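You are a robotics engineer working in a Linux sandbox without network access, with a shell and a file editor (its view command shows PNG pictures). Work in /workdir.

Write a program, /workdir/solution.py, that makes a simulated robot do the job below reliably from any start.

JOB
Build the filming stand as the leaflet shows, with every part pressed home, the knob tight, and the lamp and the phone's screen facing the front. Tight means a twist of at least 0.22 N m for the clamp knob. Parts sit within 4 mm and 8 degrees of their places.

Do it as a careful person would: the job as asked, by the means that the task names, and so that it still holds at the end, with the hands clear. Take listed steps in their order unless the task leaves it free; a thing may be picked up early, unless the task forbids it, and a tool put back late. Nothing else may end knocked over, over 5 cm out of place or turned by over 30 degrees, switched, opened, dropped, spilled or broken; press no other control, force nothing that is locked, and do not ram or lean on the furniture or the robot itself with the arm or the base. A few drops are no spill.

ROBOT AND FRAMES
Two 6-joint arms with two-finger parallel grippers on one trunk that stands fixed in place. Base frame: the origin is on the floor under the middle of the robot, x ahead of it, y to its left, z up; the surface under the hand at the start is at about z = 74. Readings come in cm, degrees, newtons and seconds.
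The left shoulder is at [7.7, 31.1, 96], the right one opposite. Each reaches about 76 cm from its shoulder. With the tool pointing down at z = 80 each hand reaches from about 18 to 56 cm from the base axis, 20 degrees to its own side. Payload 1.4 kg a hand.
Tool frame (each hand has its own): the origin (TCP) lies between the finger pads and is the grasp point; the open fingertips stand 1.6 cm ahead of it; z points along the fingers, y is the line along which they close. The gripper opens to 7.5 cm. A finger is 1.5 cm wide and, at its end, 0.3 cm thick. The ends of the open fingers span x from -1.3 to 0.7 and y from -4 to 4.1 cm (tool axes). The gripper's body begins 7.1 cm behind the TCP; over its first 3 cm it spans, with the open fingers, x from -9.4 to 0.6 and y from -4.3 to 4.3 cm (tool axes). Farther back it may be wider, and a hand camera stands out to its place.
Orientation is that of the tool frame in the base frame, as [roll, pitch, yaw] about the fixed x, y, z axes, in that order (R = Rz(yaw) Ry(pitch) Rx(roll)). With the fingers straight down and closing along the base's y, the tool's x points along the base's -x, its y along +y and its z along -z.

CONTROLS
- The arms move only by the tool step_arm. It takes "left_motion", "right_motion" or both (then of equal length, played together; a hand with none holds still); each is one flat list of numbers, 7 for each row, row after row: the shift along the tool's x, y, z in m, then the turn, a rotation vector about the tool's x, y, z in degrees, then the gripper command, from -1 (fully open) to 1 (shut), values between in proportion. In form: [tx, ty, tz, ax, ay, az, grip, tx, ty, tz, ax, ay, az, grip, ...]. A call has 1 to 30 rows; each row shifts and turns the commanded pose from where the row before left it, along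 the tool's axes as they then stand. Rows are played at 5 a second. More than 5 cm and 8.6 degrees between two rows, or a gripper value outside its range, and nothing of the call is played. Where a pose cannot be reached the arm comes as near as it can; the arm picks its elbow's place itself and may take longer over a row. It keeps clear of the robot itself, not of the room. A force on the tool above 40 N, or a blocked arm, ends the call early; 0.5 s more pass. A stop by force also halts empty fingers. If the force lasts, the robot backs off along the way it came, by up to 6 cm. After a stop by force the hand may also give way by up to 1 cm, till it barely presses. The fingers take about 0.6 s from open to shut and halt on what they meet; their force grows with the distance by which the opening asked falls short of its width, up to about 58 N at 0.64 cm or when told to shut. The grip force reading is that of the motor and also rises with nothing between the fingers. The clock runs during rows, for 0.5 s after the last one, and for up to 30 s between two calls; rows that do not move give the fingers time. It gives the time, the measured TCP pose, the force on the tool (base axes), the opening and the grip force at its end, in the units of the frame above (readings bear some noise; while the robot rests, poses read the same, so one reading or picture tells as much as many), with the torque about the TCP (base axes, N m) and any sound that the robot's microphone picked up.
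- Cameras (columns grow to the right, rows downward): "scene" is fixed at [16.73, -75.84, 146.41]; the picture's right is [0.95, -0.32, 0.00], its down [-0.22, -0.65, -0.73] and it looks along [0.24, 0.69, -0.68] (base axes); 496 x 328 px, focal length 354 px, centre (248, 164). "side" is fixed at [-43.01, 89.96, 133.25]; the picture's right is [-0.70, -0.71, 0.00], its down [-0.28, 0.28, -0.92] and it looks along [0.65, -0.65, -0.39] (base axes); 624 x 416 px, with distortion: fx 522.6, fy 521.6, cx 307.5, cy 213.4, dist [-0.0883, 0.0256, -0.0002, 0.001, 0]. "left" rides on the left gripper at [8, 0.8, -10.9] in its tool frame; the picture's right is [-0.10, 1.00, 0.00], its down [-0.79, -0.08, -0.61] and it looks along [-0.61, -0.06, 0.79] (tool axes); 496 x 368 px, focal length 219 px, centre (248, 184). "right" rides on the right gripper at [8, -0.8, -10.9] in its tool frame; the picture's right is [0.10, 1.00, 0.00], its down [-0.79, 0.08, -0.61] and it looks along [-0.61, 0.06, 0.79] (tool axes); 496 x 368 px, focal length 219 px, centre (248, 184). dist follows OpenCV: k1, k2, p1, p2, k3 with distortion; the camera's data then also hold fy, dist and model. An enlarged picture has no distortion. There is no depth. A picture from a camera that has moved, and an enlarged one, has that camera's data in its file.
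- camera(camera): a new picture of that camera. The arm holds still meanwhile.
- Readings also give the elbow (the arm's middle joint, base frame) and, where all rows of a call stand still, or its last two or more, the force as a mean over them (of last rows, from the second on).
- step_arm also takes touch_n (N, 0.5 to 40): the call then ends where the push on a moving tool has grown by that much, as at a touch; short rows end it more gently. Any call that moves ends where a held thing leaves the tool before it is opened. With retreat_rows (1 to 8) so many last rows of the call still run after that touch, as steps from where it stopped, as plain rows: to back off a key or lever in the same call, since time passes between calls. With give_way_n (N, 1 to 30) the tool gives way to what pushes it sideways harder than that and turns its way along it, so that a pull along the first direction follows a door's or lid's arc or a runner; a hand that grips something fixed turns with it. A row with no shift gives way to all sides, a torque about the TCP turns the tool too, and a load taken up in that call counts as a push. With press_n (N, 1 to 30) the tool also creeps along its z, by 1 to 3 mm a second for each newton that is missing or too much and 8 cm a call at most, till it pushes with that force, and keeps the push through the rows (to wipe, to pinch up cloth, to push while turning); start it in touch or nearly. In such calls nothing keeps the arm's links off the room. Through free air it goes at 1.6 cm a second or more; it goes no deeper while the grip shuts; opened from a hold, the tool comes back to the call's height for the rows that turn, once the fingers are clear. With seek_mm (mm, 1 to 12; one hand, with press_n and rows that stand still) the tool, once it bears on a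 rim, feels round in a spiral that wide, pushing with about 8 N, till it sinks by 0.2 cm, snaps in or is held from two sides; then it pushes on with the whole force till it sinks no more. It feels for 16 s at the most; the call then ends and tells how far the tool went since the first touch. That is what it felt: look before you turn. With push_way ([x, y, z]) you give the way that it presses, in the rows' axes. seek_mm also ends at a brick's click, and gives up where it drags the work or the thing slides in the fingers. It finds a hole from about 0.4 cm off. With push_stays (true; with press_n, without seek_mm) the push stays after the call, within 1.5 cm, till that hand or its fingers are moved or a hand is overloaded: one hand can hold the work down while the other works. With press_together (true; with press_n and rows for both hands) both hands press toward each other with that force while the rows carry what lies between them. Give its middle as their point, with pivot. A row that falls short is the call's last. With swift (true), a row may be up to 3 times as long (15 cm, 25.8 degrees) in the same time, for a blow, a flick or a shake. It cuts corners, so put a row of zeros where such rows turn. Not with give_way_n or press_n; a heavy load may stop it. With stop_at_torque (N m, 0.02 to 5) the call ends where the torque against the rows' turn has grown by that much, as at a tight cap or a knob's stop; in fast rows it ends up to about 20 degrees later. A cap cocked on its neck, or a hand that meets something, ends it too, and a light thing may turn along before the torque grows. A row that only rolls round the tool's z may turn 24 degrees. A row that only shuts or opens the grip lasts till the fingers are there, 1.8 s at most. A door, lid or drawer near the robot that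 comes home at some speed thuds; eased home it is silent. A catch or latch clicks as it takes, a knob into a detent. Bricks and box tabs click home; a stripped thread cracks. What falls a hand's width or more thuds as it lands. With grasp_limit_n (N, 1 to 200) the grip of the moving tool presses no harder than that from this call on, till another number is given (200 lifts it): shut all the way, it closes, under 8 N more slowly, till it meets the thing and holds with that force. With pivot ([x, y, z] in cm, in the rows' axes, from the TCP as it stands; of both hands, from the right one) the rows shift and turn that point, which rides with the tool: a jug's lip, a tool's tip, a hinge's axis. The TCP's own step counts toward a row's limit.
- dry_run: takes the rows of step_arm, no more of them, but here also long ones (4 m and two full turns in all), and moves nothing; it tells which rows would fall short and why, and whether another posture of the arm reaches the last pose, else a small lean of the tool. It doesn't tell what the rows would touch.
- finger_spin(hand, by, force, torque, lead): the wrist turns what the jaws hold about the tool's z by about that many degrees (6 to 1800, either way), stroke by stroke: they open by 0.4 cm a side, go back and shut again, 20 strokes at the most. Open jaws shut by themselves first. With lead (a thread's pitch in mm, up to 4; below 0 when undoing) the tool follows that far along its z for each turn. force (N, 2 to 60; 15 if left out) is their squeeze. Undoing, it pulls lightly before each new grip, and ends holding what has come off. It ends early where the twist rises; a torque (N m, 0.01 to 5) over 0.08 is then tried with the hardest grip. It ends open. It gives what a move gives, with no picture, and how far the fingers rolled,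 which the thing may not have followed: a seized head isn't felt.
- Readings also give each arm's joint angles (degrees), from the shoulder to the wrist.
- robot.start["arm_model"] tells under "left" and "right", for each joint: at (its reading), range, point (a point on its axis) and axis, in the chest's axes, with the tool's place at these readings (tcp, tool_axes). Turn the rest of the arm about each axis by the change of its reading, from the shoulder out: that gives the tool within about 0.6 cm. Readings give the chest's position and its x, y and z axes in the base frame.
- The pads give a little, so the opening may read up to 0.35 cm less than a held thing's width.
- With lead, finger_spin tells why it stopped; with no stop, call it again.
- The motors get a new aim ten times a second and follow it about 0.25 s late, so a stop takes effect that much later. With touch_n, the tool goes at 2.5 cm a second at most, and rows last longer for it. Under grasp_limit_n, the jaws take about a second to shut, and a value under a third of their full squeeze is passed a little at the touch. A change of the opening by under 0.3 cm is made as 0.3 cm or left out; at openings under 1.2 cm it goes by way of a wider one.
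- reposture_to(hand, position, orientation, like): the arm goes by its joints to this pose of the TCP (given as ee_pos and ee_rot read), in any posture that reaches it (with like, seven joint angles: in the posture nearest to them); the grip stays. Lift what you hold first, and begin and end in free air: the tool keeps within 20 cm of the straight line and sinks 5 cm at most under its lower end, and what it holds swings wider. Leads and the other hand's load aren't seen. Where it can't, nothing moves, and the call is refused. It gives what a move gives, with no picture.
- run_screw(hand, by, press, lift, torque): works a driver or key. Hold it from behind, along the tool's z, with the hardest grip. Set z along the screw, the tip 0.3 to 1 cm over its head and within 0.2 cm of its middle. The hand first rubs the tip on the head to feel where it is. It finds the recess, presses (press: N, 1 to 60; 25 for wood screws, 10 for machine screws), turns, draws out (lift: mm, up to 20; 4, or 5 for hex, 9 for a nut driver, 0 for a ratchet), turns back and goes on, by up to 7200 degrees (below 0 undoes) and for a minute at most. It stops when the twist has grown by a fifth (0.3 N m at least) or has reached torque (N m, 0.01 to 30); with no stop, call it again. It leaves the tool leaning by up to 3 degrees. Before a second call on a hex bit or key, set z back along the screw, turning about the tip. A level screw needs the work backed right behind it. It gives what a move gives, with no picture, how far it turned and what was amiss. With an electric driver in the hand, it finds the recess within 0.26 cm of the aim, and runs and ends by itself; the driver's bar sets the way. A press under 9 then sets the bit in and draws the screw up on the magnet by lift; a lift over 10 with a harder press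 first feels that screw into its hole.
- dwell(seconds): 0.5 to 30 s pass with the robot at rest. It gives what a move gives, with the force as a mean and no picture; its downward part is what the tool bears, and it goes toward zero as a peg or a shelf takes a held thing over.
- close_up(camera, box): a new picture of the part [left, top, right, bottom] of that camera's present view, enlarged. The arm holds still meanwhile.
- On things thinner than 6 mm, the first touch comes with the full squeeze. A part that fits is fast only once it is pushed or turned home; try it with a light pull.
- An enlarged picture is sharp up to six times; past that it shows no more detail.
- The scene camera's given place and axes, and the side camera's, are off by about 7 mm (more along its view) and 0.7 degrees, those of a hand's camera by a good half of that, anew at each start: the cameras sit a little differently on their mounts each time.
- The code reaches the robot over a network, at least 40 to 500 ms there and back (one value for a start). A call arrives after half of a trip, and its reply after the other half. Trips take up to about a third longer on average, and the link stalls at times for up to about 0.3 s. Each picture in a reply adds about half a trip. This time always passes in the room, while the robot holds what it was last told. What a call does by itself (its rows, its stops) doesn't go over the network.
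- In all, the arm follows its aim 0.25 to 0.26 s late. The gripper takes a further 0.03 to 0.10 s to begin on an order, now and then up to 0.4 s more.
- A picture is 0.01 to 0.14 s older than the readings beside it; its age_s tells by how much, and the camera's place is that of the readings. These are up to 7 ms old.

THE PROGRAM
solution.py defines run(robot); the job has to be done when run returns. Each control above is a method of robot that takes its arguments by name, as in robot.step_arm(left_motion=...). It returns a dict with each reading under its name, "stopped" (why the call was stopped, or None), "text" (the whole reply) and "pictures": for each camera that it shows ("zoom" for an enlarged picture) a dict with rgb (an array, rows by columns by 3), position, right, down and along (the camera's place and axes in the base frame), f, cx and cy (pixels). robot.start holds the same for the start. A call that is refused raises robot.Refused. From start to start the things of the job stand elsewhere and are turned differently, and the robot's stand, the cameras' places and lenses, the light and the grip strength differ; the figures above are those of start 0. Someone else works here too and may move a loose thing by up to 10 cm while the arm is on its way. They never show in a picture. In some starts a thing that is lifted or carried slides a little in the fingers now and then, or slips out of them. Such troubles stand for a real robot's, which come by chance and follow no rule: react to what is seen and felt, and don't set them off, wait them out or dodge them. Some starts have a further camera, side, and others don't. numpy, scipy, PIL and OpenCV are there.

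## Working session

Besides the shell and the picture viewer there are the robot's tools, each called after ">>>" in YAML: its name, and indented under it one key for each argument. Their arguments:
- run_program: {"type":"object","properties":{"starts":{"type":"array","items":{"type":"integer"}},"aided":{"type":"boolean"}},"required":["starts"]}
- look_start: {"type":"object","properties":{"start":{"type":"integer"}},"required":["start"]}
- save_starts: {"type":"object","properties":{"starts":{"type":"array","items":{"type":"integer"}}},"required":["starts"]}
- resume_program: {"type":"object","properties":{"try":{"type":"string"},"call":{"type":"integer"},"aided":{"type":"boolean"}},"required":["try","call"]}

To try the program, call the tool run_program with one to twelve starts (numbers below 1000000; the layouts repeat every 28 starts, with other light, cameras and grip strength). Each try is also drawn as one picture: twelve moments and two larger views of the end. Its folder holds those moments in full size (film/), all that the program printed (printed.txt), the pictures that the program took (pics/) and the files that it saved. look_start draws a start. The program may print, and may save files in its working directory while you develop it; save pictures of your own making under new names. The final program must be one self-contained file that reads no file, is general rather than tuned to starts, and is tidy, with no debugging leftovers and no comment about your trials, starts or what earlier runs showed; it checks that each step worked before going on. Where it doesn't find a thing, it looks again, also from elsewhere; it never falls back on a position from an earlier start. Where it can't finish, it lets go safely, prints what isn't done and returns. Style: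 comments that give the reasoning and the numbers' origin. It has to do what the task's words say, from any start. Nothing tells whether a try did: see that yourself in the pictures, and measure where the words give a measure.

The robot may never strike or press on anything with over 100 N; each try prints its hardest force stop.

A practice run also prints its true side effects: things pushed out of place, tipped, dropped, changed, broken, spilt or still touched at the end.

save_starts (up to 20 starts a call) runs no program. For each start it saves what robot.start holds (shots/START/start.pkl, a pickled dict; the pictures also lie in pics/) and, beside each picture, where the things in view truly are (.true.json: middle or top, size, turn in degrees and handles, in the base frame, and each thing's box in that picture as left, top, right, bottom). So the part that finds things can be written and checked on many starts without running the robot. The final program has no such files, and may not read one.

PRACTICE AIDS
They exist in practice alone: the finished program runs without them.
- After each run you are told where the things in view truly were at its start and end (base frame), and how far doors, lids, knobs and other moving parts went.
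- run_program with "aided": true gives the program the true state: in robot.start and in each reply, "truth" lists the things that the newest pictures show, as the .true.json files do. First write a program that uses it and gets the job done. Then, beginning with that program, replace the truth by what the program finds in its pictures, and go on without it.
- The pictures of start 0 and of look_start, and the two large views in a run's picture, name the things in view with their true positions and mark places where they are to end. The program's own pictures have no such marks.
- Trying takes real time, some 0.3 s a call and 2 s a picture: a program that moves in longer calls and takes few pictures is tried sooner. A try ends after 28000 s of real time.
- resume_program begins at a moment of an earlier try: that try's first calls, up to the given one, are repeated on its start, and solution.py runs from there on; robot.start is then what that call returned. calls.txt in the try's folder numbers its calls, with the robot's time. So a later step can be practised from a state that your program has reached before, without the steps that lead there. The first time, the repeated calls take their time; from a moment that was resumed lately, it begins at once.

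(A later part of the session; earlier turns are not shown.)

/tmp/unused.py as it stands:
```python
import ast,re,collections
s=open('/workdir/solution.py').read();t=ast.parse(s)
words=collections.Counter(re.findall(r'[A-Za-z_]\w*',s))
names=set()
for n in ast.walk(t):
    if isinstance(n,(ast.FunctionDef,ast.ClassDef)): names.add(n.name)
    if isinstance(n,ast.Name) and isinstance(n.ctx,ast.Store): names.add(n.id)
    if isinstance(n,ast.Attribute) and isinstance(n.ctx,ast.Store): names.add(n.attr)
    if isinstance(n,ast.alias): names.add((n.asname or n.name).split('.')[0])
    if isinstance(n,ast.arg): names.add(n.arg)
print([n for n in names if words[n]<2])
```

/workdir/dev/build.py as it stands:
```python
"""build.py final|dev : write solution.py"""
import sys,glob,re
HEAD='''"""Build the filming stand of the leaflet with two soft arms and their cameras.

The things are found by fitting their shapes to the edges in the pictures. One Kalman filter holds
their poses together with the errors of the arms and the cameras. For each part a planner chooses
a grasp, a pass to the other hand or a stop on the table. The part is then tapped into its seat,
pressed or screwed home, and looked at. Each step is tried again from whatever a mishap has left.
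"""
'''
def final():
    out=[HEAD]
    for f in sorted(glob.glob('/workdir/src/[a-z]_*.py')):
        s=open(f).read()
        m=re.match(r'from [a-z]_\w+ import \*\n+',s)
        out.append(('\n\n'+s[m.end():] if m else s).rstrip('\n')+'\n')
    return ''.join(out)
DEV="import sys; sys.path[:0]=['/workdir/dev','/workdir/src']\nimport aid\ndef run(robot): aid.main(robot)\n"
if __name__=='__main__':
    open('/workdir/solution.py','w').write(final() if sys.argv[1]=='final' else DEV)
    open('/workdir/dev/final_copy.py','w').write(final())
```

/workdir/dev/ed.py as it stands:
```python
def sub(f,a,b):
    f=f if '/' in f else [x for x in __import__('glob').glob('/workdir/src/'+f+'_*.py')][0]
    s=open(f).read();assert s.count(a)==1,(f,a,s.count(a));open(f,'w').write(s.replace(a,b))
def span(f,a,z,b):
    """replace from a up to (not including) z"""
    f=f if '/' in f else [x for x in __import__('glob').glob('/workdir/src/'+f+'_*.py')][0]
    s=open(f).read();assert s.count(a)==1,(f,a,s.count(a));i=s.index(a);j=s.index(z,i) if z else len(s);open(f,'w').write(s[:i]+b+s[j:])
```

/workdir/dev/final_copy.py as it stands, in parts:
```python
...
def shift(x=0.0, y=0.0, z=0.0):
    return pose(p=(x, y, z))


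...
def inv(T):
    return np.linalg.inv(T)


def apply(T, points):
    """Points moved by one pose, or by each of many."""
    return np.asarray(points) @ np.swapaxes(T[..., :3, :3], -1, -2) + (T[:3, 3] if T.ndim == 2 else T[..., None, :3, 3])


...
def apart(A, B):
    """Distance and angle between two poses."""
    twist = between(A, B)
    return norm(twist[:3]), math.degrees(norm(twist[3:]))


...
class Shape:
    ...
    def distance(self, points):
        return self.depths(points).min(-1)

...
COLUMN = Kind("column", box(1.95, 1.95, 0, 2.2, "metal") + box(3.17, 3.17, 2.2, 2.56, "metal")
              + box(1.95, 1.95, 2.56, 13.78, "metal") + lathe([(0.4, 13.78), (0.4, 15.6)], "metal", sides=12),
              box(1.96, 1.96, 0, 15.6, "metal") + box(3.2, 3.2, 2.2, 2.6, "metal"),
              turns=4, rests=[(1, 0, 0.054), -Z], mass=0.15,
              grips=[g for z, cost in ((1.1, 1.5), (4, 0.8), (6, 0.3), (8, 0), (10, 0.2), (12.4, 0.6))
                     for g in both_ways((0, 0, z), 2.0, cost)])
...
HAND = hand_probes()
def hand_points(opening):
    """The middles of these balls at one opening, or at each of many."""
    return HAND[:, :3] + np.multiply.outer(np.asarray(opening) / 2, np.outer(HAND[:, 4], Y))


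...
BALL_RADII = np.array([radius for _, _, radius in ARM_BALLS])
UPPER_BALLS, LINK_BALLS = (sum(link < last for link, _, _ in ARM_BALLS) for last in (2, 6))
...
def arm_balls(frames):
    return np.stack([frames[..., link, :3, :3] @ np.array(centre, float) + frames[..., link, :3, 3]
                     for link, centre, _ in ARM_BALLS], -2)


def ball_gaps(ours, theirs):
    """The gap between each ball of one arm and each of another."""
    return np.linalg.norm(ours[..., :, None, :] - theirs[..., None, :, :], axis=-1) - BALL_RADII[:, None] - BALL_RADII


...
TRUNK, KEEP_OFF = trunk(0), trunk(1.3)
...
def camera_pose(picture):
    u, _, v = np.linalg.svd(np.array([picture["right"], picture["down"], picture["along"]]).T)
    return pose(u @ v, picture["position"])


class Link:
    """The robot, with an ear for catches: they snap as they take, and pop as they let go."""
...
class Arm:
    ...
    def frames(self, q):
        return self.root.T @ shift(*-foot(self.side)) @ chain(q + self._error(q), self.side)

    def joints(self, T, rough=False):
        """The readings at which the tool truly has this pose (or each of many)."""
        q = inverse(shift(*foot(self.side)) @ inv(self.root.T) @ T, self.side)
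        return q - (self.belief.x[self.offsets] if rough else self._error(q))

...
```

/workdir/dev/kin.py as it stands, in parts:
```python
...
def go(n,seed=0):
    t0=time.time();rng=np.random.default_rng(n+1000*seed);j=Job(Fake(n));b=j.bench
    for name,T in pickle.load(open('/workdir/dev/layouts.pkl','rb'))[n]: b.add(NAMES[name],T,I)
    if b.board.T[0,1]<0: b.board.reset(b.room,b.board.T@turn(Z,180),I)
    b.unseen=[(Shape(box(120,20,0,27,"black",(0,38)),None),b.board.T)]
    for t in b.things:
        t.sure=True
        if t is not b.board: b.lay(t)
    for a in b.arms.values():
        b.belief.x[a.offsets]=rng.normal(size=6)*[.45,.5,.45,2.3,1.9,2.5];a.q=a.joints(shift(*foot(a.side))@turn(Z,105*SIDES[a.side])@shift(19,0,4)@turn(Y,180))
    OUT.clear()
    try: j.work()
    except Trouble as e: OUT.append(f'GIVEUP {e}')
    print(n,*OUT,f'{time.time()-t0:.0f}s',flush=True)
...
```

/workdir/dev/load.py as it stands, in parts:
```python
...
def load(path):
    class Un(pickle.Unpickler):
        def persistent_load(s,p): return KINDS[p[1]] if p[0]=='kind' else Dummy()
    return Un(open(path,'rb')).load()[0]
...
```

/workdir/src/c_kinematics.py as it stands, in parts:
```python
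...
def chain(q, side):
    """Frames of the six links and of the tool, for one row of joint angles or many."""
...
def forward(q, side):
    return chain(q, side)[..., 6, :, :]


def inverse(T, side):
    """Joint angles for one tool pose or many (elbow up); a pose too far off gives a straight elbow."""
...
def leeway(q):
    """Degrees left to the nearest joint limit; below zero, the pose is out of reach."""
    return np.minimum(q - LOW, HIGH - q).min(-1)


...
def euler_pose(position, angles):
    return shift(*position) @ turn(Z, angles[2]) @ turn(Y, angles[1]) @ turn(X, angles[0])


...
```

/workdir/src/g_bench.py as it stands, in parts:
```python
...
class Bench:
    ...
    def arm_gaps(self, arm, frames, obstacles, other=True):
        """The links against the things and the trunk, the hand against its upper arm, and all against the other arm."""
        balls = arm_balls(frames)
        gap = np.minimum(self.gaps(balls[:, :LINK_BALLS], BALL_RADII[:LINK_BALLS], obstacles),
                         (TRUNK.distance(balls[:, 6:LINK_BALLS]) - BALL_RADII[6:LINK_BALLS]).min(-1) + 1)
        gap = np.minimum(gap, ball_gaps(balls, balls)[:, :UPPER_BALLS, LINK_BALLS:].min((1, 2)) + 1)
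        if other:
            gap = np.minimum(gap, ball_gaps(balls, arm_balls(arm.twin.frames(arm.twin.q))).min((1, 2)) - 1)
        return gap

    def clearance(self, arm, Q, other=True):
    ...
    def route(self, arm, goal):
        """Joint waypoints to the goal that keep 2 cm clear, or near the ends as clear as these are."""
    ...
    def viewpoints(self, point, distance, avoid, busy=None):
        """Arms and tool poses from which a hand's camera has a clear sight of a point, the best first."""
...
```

```bash
cd /workdir && sed -n 1,38p src/c_kinematics.py | cut -c1-170; grep -n "^TRUNK\|^KEEP_OFF" -A2 src/*.py | cut -c1-220; cat > /tmp/p248.py <<'EOF'
import sys; sys.path.insert(0,'/workdir/src')
from g_bench import *
T=euler_pose([13.43, 15.9, 135.79],[-101.5, 16.2, -138.8])
q=inverse(T,'left'); print(q.round(1), leeway(q), apart(forward(q,'left'),T))
F=chain(q,'left'); print(F[:,:3,3].round(1))
T2=euler_pose([0.9, -48.47, 100.12],[-179.9, 0.2, 74.8]); print(inverse(T2,'right').round(1))
b=arm_balls(F[None]); print('trunk',(TRUNK.distance(b[:, 6:LINK_BALLS]) - BALL_RADII[6:LINK_BALLS]).min(-1)+1, 'self',ball_gaps(b,b)[:, :UPPER_BALLS, LINK_BALLS:].min((1,2))+1)
print('keepoff', (KEEP_OFF.distance(apply(T,hand_points(5.6)))-HAND[:,3]).min())
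EOF
./py /tmp/p248.py
```

```text
from b_vision import *

# --------------------------------------------------------------------------------------
# The arms' geometry, from robot.start["arm_model"]. Both arms are alike once joints 1, 5
# and 6 of the left one are counted the other way round, and joint 5 from its middle.
# --------------------------------------------------------------------------------------
SIDES = {"left": 1, "right": -1}
FOOT, SHOULDER, UPPER_ARM, FOREARM, WRIST, TOOL = (6, 30, 96), 2.0, 26.4, (-6.0, 24.5), 7.4, (4.4, 16.62)
LINKS = [shift(SHOULDER), shift(z=UPPER_ARM), shift(FOREARM[0], 0, FOREARM[1]), shift(z=WRIST), np.eye(4),
         shift(TOOL[0], 0, TOOL[1])]
AXES = (2, 1, 1, 1, 0, 2)
# Joint 1 and joint 3 are held to less than their range: clear of the trunk and of the stretched elbow.
LOW, HIGH = np.array([-110, -60, 28, -88, -88, -118.0]), np.array([110, 110, 170, 88, 88, 118.0])


def foot(side):
    return np.array(FOOT, float) * (1, SIDES[side], 1)


def chain(q, side):
    """Frames of the six links and of the tool, for one row of joint angles or many."""
    q = np.radians(q)
    T, frames = pose(p=foot(side)), []
    for j, (axis, link) in enumerate(zip(AXES, LINKS)):
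        a, b = (axis + 1) % 3, (axis + 2) % 3
        joint = np.tile(np.eye(4), q.shape[:-1] + (1, 1))
        joint[..., a, a] = joint[..., b, b] = np.cos(q[..., j])
        joint[..., b, a] = np.sin(q[..., j])
        joint[..., a, b] = -joint[..., b, a]
        frames.append(T @ joint)
        T = frames[-1] @ link
    return np.stack(frames + [T], -3)


def forward(q, side):
    return chain(q, side)[..., 6, :, :]


src/d_parts.py:192:TRUNK, KEEP_OFF = trunk(0), trunk(1.3)
[158.  -18.4  67.  209.3 -23.1 111.3] -121.31436997145579 (2.869792300935272e-14, 3.288485049398056e-14)
[[  6.   30.   96. ]
 [  4.1  30.7  96. ]
 [ 11.9  27.6 121.1]
 [ -1.5  33.  141.7]
 [  5.2  30.3 140.2]
 [  5.2  30.3 140.2]
 [ 13.4  15.9 135.8]]
[-1.053e+02 -8.000e+00  1.072e+02  8.060e+01  1.000e-01 -1.000e-01]
trunk [21.04053966] self [9.8252466]
keepoff 7.748211787747897
```

```bash
cd /workdir && cp -r src /tmp/src_bak11 && cat > /tmp/e1.py <<'EOF'
import sys; sys.path.insert(0,'/workdir/dev')
from ed import *
sub('g', '''        gap = np.minimum(gap, ball_gaps(balls, balls)[:, :UPPER_BALLS, LINK_BALLS:].min((1, 2)) + 1)
''', '''        gap = np.minimum(gap, ball_gaps(balls, balls)[:, :UPPER_BALLS, LINK_BALLS:].min((1, 2)) + 1)
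        # With the wrist over the first joint's axis, the tool's pose does not tell that joint's angle. At 3 cm
        # from it, the 0.6 cm to which the arm's model is true already make 11 degrees.
        gap = np.minimum(gap, ((frames[:, 4, :3, 3] - frames[:, 0, :3, 3]) * frames[:, 0, :3, 0]).sum(-1) - 3)
''')
EOF
./py /tmp/e1.py && grep -n "arm_gaps\|clearance(" src/*.py | cut -c1-170; grep -n "^RANDOM" src/*.py; cat > /tmp/r248.py <<'EOF'
import sys, pickle, glob, time
sys.path.insert(0, sys.argv[1])
from g_bench import *
import g_bench
start = pickle.load(open(sorted(glob.glob('/workdir/shots/*/start.pkl'))[0], 'rb'))
class R:
    Refused = Exception
R.start = start
b = Bench(Link(R))
arm = b.arms['left']
arm.twin.q = np.array([-105.3, -8, 107.2, 80.6, 0, 0])
cam = camera_pose({"position": [28.88, 11.79, 99.81], "right": [0.0658, 0.9978, 0.0016], "down": [0.6843, -0.0463, 0.7278], "along": [0.7262, -0.0467, -0.6859]})
arm.q = inverse(cam @ inv(arm.mount), 'left'); arm.width = arm.opening = 5.64
def ahead(Q):
    F = chain(np.atleast_2d(Q), 'left'); return ((F[:, 4, :3, 3] - F[:, 0, :3, 3]) * F[:, 0, :3, 0]).sum(-1)
print('from', arm.q.round(1), 'tcp', forward(arm.q, 'left')[:3, 3].round(1), 'ahead', ahead(arm.q).round(1), 'clear', b.clearance(arm, arm.q[None]).round(2))
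b.unseen = [(COLUMN.body, shift(39.1, 11.7, 76.0))] if 'COLUMN' in dir() else []
rng = np.random.default_rng(1); mins = []; none = 0; t = time.time()
for i in range(60):
    p = [(35.5, 31.6, 76), (31.3, 29.3, 76), (39.9, 28.7, 76), (39.1, 11.7, 85)][i % 4]
    opts = list(itertools.islice(b.viewpoints(np.array(p, float), rng.choice([18, 24, 30]), [], arm.twin), 40))
    if not opts: continue
    goal = arm.joints(opts[rng.integers(len(opts))][1])
    try: Q = b.route(arm, goal); mins.append((ahead(Q).min(), ahead(goal)[0]))
    except NoWay: none += 1
mins = np.array(mins); print('routes', len(mins), 'no way', none, 'least ahead', np.sort(mins[:, 0])[:8].round(1), 'goals', np.sort(mins[:, 1])[:8].round(1), round(time.time() - t), 's')
EOF
(./py /tmp/r248.py /tmp/src_bak11 | sed 's/^/old: /' &  ./py /tmp/r248.py /workdir/src | sed 's/^/new: /'; wait) 2>&1 | tail -12 | cut -c1-220
```

```text
src/g_bench.py:191:    def arm_gaps(self, arm, frames, obstacles, other=True):
src/g_bench.py:204:    def clearance(self, arm, Q, other=True):
src/g_bench.py:207:        gap = np.minimum(self.arm_gaps(arm, frames, obstacles, other),
src/g_bench.py:218:        tools, end_gaps = arm.frames(ends)[:, 6], self.clearance(arm, ends)
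src/g_bench.py:243:            spare = (self.clearance(arm, Q) - needed).min()
src/g_bench.py:290:            options += [(cost[i], arm, tools[i], rays[i]) for i in good[self.clearance(arm, Q[good], bool(busy)) > 2]]
src/h_plan.py:157:        costs[left[self.bench.arm_gaps(arm, arm.frames(arm.joints(tools[left], True)), obstacles, False) < 1]] = np.inf
src/h_plan.py:289:                gap = np.min([gap, bench.arm_gaps(arm, frames, obstacles, False), bench.hand_gaps(frames[:, 6], WIDEST, obstacles)], 0)
src/k_job.py:584:            if not arm.load and bench.clearance(arm, arm.q[None])[0] < 2:
src/b_vision.py:139:RANDOM = np.random.default_rng(1)
old: from [-28.4  25.1  90.6  56.1  -3.7 -29.9] tcp [38.5 11.2 90.3] ahead [38.9] clear [4.]
old: routes 60 no way 0 least ahead [ 7.7  9.9 12.8 15.4 15.6 15.7 15.7 18.3] goals [18.3 22.8 23.2 23.4 25.4 25.7 26.  27.5] 34 s
new: from [-28.4  25.1  90.6  56.1  -3.7 -29.9] tcp [38.5 11.2 90.3] ahead [38.9] clear [4.]
new: routes 60 no way 0 least ahead [ 7.7  9.9 12.8 15.4 15.6 15.7 15.7 18.3] goals [18.3 22.8 23.2 23.4 25.4 25.7 26.  27.5] 36 s
```

```bash
cd /workdir && ./py dev/build.py final && cp solution.py /tmp/final_068.py && diff /tmp/final_065.py solution.py; ./py -m py_compile solution.py && ./py /tmp/unused.py | tail -3
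```

```text
1283a1284,1286
>         # With the wrist over the first joint's axis, the tool's pose does not tell that joint's angle. At 3 cm
>         # from it, the 0.6 cm to which the arm's model is true already make 11 degrees.
>         gap = np.minimum(gap, ((frames[:, 4, :3, 3] - frames[:, 0, :3, 3]) * frames[:, 0, :3, 0]).sum(-1) - 3)
['__getitem__', '__len__']
```

>>> run_program:
  starts: [248,250,251]

```text
start 248: the program ran to its end; ended at 2151 s after 1083 calls; force stops 0; side effects: none; picture: runs/068_start248/film.png
truly, at the start (base frame, cm): stand base middle [46.2, -3.3, 76.3], turned -90.0 degrees; spacer sleeve middle [37.4, 35.9, 75.5], turned 41.0 degrees; short stand arm middle [62.5, 28.1, 75.6], turned 10.0 degrees; spacer sleeve middle [31.8, 5.9, 75.5], turned 20.0 degrees; long stand arm middle [52.5, 15.8, 75.6], turned 126.0 degrees; spacer sleeve middle [35.8, 21.7, 75.5], turned -126.0 degrees; medium stand arm middle [45.2, 33.3, 75.6], turned 17.0 degrees; phone middle [52.3, -19.3, 78.6], turned -180.0 degrees; shutter remote middle [35.3, -35.4, 75.4], turned -82.0 degrees; square column middle [32.5, -30.0, 75.9], turned 176.0 degrees; clamp knob middle [35.3, -20.4, 75.6], turned 0.0 degrees; microphone middle [34.8, -42.7, 75.7], turned -124.0 degrees; foam windscreen middle [61.7, -12.8, 76.1], turned 166.0 degrees; video lamp middle [49.5, -47.3, 75.4], turned -110.0 degrees; phone cradle middle [57.1, -27.6, 75.5], turned 173.0 degrees; phone block middle [52.3, -21.3, 75.7], turned -90.0 degrees
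truly, at the end (base frame, cm): stand base middle [36.2, 13.7, 76.3], turned -87.0 degrees; spacer sleeve middle [38.7, 13.8, 83.1], turned -88.0 degrees; short stand arm middle [38.5, 17.3, 81.2], turned -87.0 degrees; spacer sleeve middle [38.6, 13.9, 79.3], turned -177.0 degrees; long stand arm middle [38.9, 8.3, 85.0], turned -87.0 degrees; spacer sleeve middle [38.6, 13.8, 86.9], turned -178.0 degrees; medium stand arm middle [34.9, 13.7, 88.8], turned -88.0 degrees; phone middle [30.7, 13.5, 93.8], turned -87.0 degrees; shutter remote middle [33.0, 6.7, 76.7], turned -87.0 degrees; square column middle [38.7, 13.8, 83.6], turned -87.0 degrees; clamp knob middle [38.7, 13.8, 90.8], turned 34.0 degrees; microphone middle [38.3, 21.3, 83.9], turned -87.0 degrees; foam windscreen middle [38.3, 21.3, 86.1], turned 1.0 degrees; video lamp middle [39.2, 2.3, 88.0], turned -87.0 degrees; phone cradle middle [30.7, 13.6, 90.1], turned -87.0 degrees
The stand is built and checked.

start 250: the program ran to its end; ended at 1921 s after 1074 calls; force stops 0; side effects: none; picture: runs/068_start250/film.png
truly, at the start (base frame, cm): stand base middle [52.5, -1.1, 76.3], turned -178.0 degrees; spacer sleeve middle [44.6, 35.8, 75.5], turned 146.0 degrees; short stand arm middle [64.4, 13.3, 75.6], turned -27.0 degrees; spacer sleeve middle [33.5, 29.5, 75.5], turned 81.0 degrees; long stand arm middle [41.2, 21.7, 75.6], turned -159.0 degrees; spacer sleeve middle [38.3, 38.2, 75.5], turned 55.0 degrees; medium stand arm middle [67.2, 28.1, 75.6], turned 140.0 degrees; phone middle [55.8, -14.4, 78.6], turned 179.0 degrees; shutter remote middle [36.0, -7.3, 75.4], turned -166.0 degrees; square column middle [50.1, -39.5, 75.9], turned -174.0 degrees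; clamp knob middle [38.8, -14.9, 75.6], turned -1.0 degrees; microphone middle [37.5, -37.1, 75.7], turned -38.0 degrees; foam windscreen middle [33.3, 3.8, 76.1], turned -70.0 degrees; video lamp middle [54.5, -22.6, 76.5], turned 179.0 degrees; phone cradle middle [55.7, -18.1, 77.1], turned -1.0 degrees; parts block middle [54.4, -31.3, 75.7], turned -91.0 degrees
truly, at the end (base frame, cm): stand base middle [36.8, 12.3, 76.2], turned -90.0 degrees; spacer sleeve middle [39.1, 12.3, 83.1], turned -180.0 degrees; short stand arm middle [39.1, 15.8, 81.2], turned -90.0 degrees; spacer sleeve middle [39.2, 12.3, 79.3], turned 90.0 degrees; long stand arm middle [39.0, 6.8, 85.0], turned -90.0 degrees; spacer sleeve middle [39.0, 12.4, 86.9], turned 90.0 degrees; medium stand arm middle [35.2, 12.4, 88.7], turned -91.0 degrees; phone middle [30.9, 12.5, 93.6], turned -91.0 degrees; shutter remote middle [33.3, 5.5, 76.5], turned 90.0 degrees; square column middle [39.1, 12.4, 83.6], turned -180.0 degrees; clamp knob middle [38.9, 12.4, 90.7], turned -156.0 degrees; microphone middle [39.0, 19.8, 83.9], turned -180.0 degrees; foam windscreen middle [39.0, 19.8, 86.0], turned 131.0 degrees; video lamp middle [39.0, 0.8, 87.9], turned -90.0 degrees; phone cradle middle [30.9, 12.5, 89.9], turned 89.0 degrees
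Trying again: the hand was stopped short of the lamp.
Trying again: the phone slipped out of the hand.
The stand is built and checked.

start 251: the program ran to its end; ended at 2068 s after 1210 calls; force stops 0; side effects: none; picture: runs/068_start251/film.png
truly, at the start (base frame, cm): stand base middle [45.5, -5.3, 76.3], turned -174.0 degrees; spacer sleeve middle [64.2, 8.9, 75.3], turned -141.0 degrees; short stand arm middle [65.8, -4.4, 75.0], turned -79.0 degrees; spacer sleeve middle [29.7, -0.7, 75.5], turned 27.0 degrees; long stand arm middle [58.5, 20.9, 75.6], turned 99.0 degrees; spacer sleeve middle [30.2, 21.1, 75.5], turned 58.0 degrees; medium stand arm middle [41.7, 17.7, 75.6], turned -9.0 degrees; phone middle [50.9, -27.4, 78.6], turned 179.0 degrees; shutter remote middle [45.4, -35.9, 75.4], turned -90.0 degrees; square column middle [61.7, -18.4, 75.9], turned -26.0 degrees; clamp knob middle [35.2, -25.3, 75.6], turned 142.0 degrees; microphone middle [29.5, -52.1, 75.6], turned -178.0 degrees; foam windscreen middle [29.1, -12.2, 76.1], turned -93.0 degrees; video lamp middle [54.7, -58.4, 75.1], turned 5.0 degrees; phone cradle middle [50.8, -31.2, 77.1], turned -1.0 degrees; parts block middle [49.7, -44.4, 75.7], turned -91.0 degrees
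truly, at the end (base frame, cm): stand base middle [34.8, 15.1, 76.3], turned -89.0 degrees; spacer sleeve middle [37.3, 15.2, 86.9], turned -89.0 degrees; short stand arm middle [37.2, 18.7, 81.2], turned -88.0 degrees; spacer sleeve middle [37.3, 15.2, 83.1], turned -89.0 degrees; long stand arm middle [37.4, 9.7, 85.0], turned -89.0 degrees; spacer sleeve middle [37.3, 15.2, 79.3], turned -179.0 degrees; medium stand arm middle [33.6, 15.2, 88.8], turned -90.0 degrees; phone middle [29.3, 15.1, 93.8], turned -89.0 degrees; shutter remote middle [31.5, 8.2, 76.7], turned 92.0 degrees; square column middle [37.3, 15.2, 83.6], turned -89.0 degrees; clamp knob middle [37.3, 15.2, 90.8], turned 66.0 degrees; microphone middle [37.1, 22.7, 83.9], turned -89.0 degrees; foam windscreen middle [37.1, 22.7, 86.1], turned -122.0 degrees; video lamp middle [37.5, 3.7, 88.0], turned -89.0 degrees; phone cradle middle [29.3, 15.2, 90.1], turned 91.0 degrees
Trying again: the medium arm slipped out of the hand.
Trying again: no free way for the left arm.
Trying again: no free way for the left arm.
Trying again: no free way for the left arm.
Trying again: no free way for the left arm.
The stand is built and checked.
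```

```bash
cd /workdir && cmp solution.py /tmp/final_068.py && echo same; grep -n "^CRADLE" -B3 -A4 src/d_parts.py | cut -c1-200; grep -n "dwell" runs/068_start251/calls.txt | head -40 | tr '\n' ';' | cut -c1-900; ls runs/068_start251/film
```

```text
same
86-KNOB = Kind("clamp knob", lathe([(1.81, 0), (1.81, 1.79), (1.61, 1.99)], "black")
87-            + lathe([(0.45, -0.01), (0.45, 0)], "hole", sides=12),
88-            lathe([(1.87, 0), (1.87, 2.0)], "black", sides=12), turns=24, rests=[-Z, X, Z], steady=2, grips=all_round(1.2, 3.6))
89:CRADLE = Kind("cradle", PEG + box(15.6, 1.78, 1.4, 1.73, "light") + walls((15.6, 1.78), (15.0, 1.01), 1.73, 3.39, "light"),
90-              PEG + box(15.6, 1.8, 1.4, 3.4, "light"), turns=2, rests=[Y, Z], mass=0.05,
91-              grips=[((x, 0, 2.6), Y, 1.8, (x / 4) ** 2) for x in (0, -2.5, 2.5, -5, 5, -6.8, 6.8)]
92-              + [((x, 0, 2.4), Z, 2.0, (x / 4) ** 2) for x in (-2.6, 2.6, -3.8, 3.8, -5.5, 5.5)] + [((0, 0, 0.25), X, 1.2, 4)])
93-LAMP = Kind("lamp", PEG + box(2.18, 2.18, 1.4, 2.0, "black", radius=0.08) + box(6.4, 1.94, 2.0, 6.6, "black", radius=0.3)
598:598 961.7 s dwell;1104:1104 1863.1 s dwell;1109:1109 1872.5 s dwell;1110:1110 1875.9 s dwell;1111:1111 1879.2 s dwell;1208:1208 2057.3 s dwell;
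00_0s.png
01_85s.png
02_144s.png
03_233s.png
04_337s.png
05_515s.png
06_710s.png
07_1024s.png
08_1203s.png
09_1489s.png
10_1741s.png
11_2068s.png
```

View /workdir/runs/068_start248/film.png

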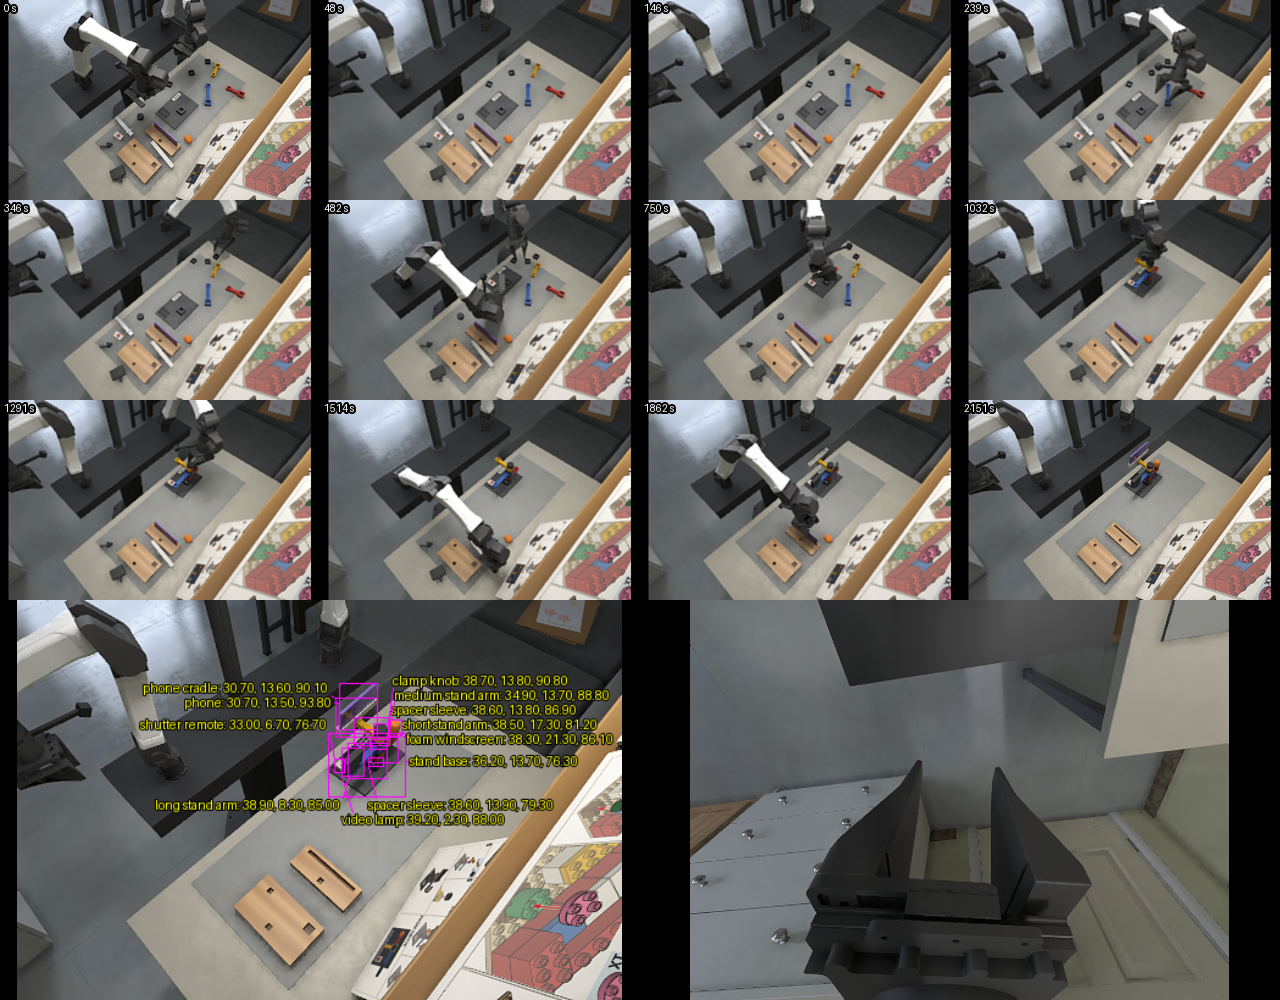

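View /workdir/runs/068_start250/film.png

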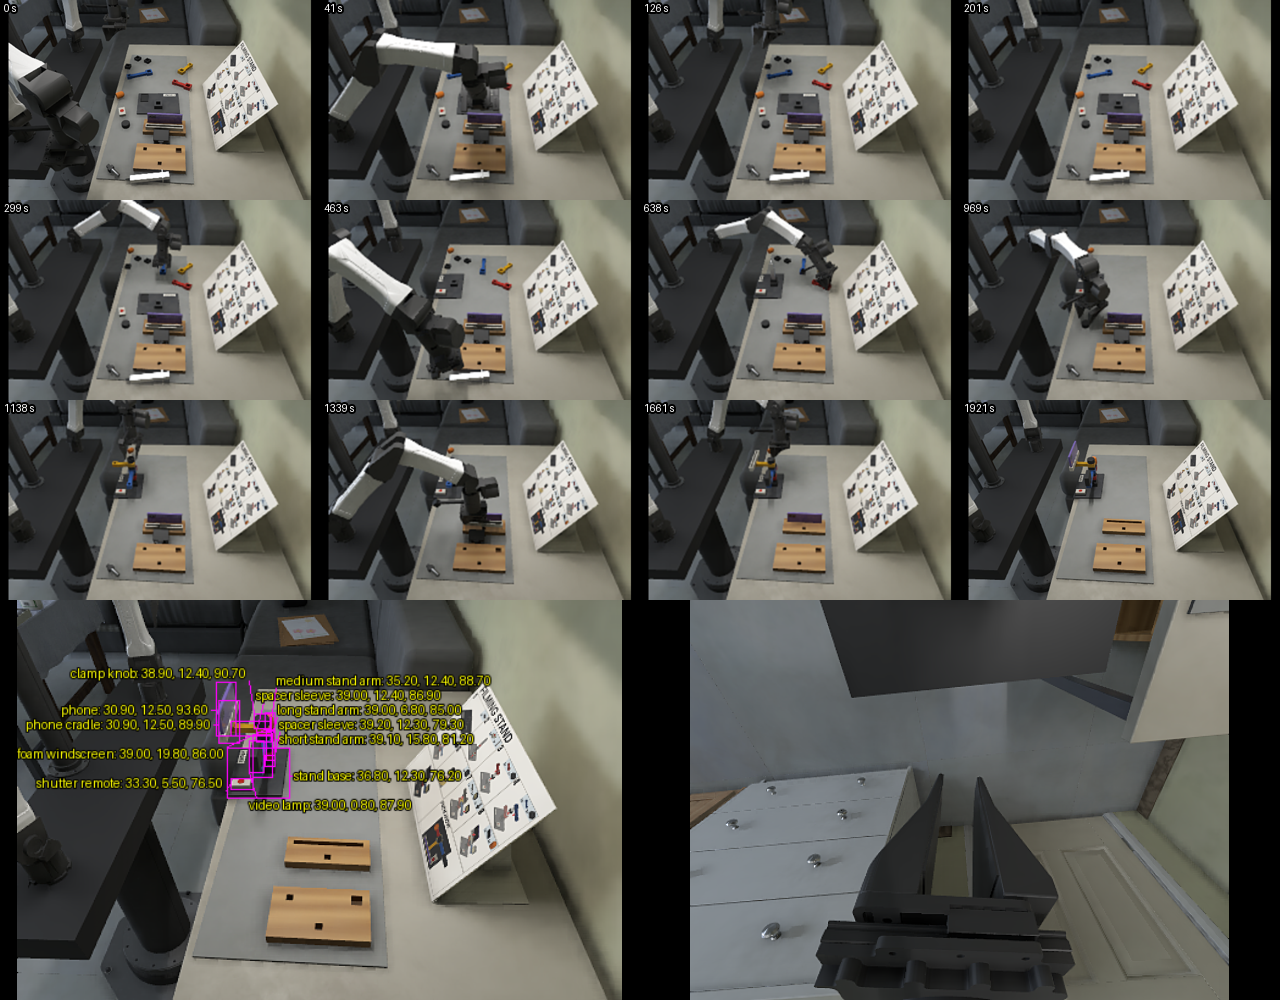

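View /workdir/runs/068_start251/film.png

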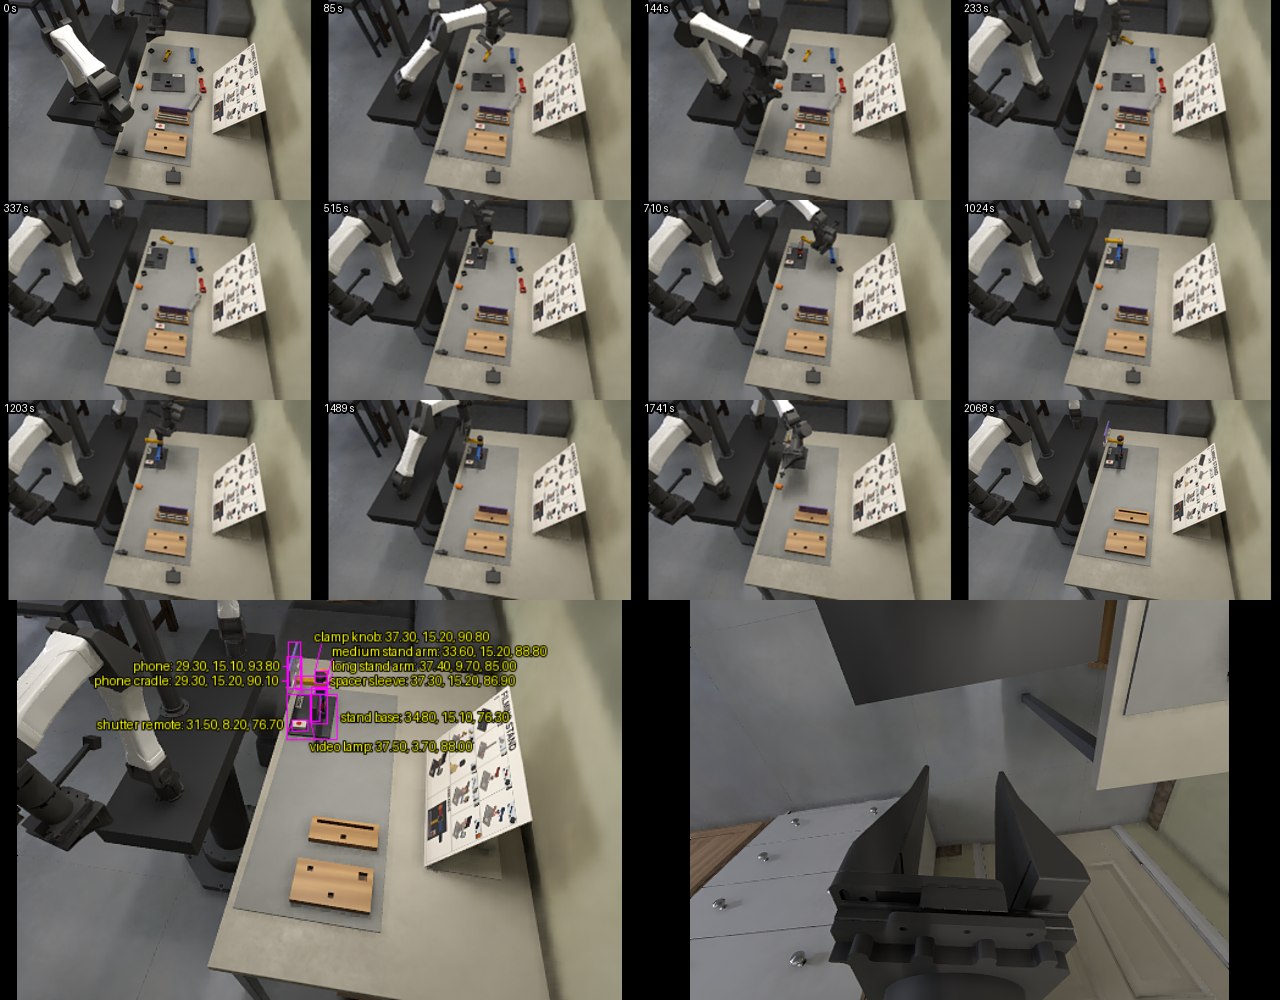

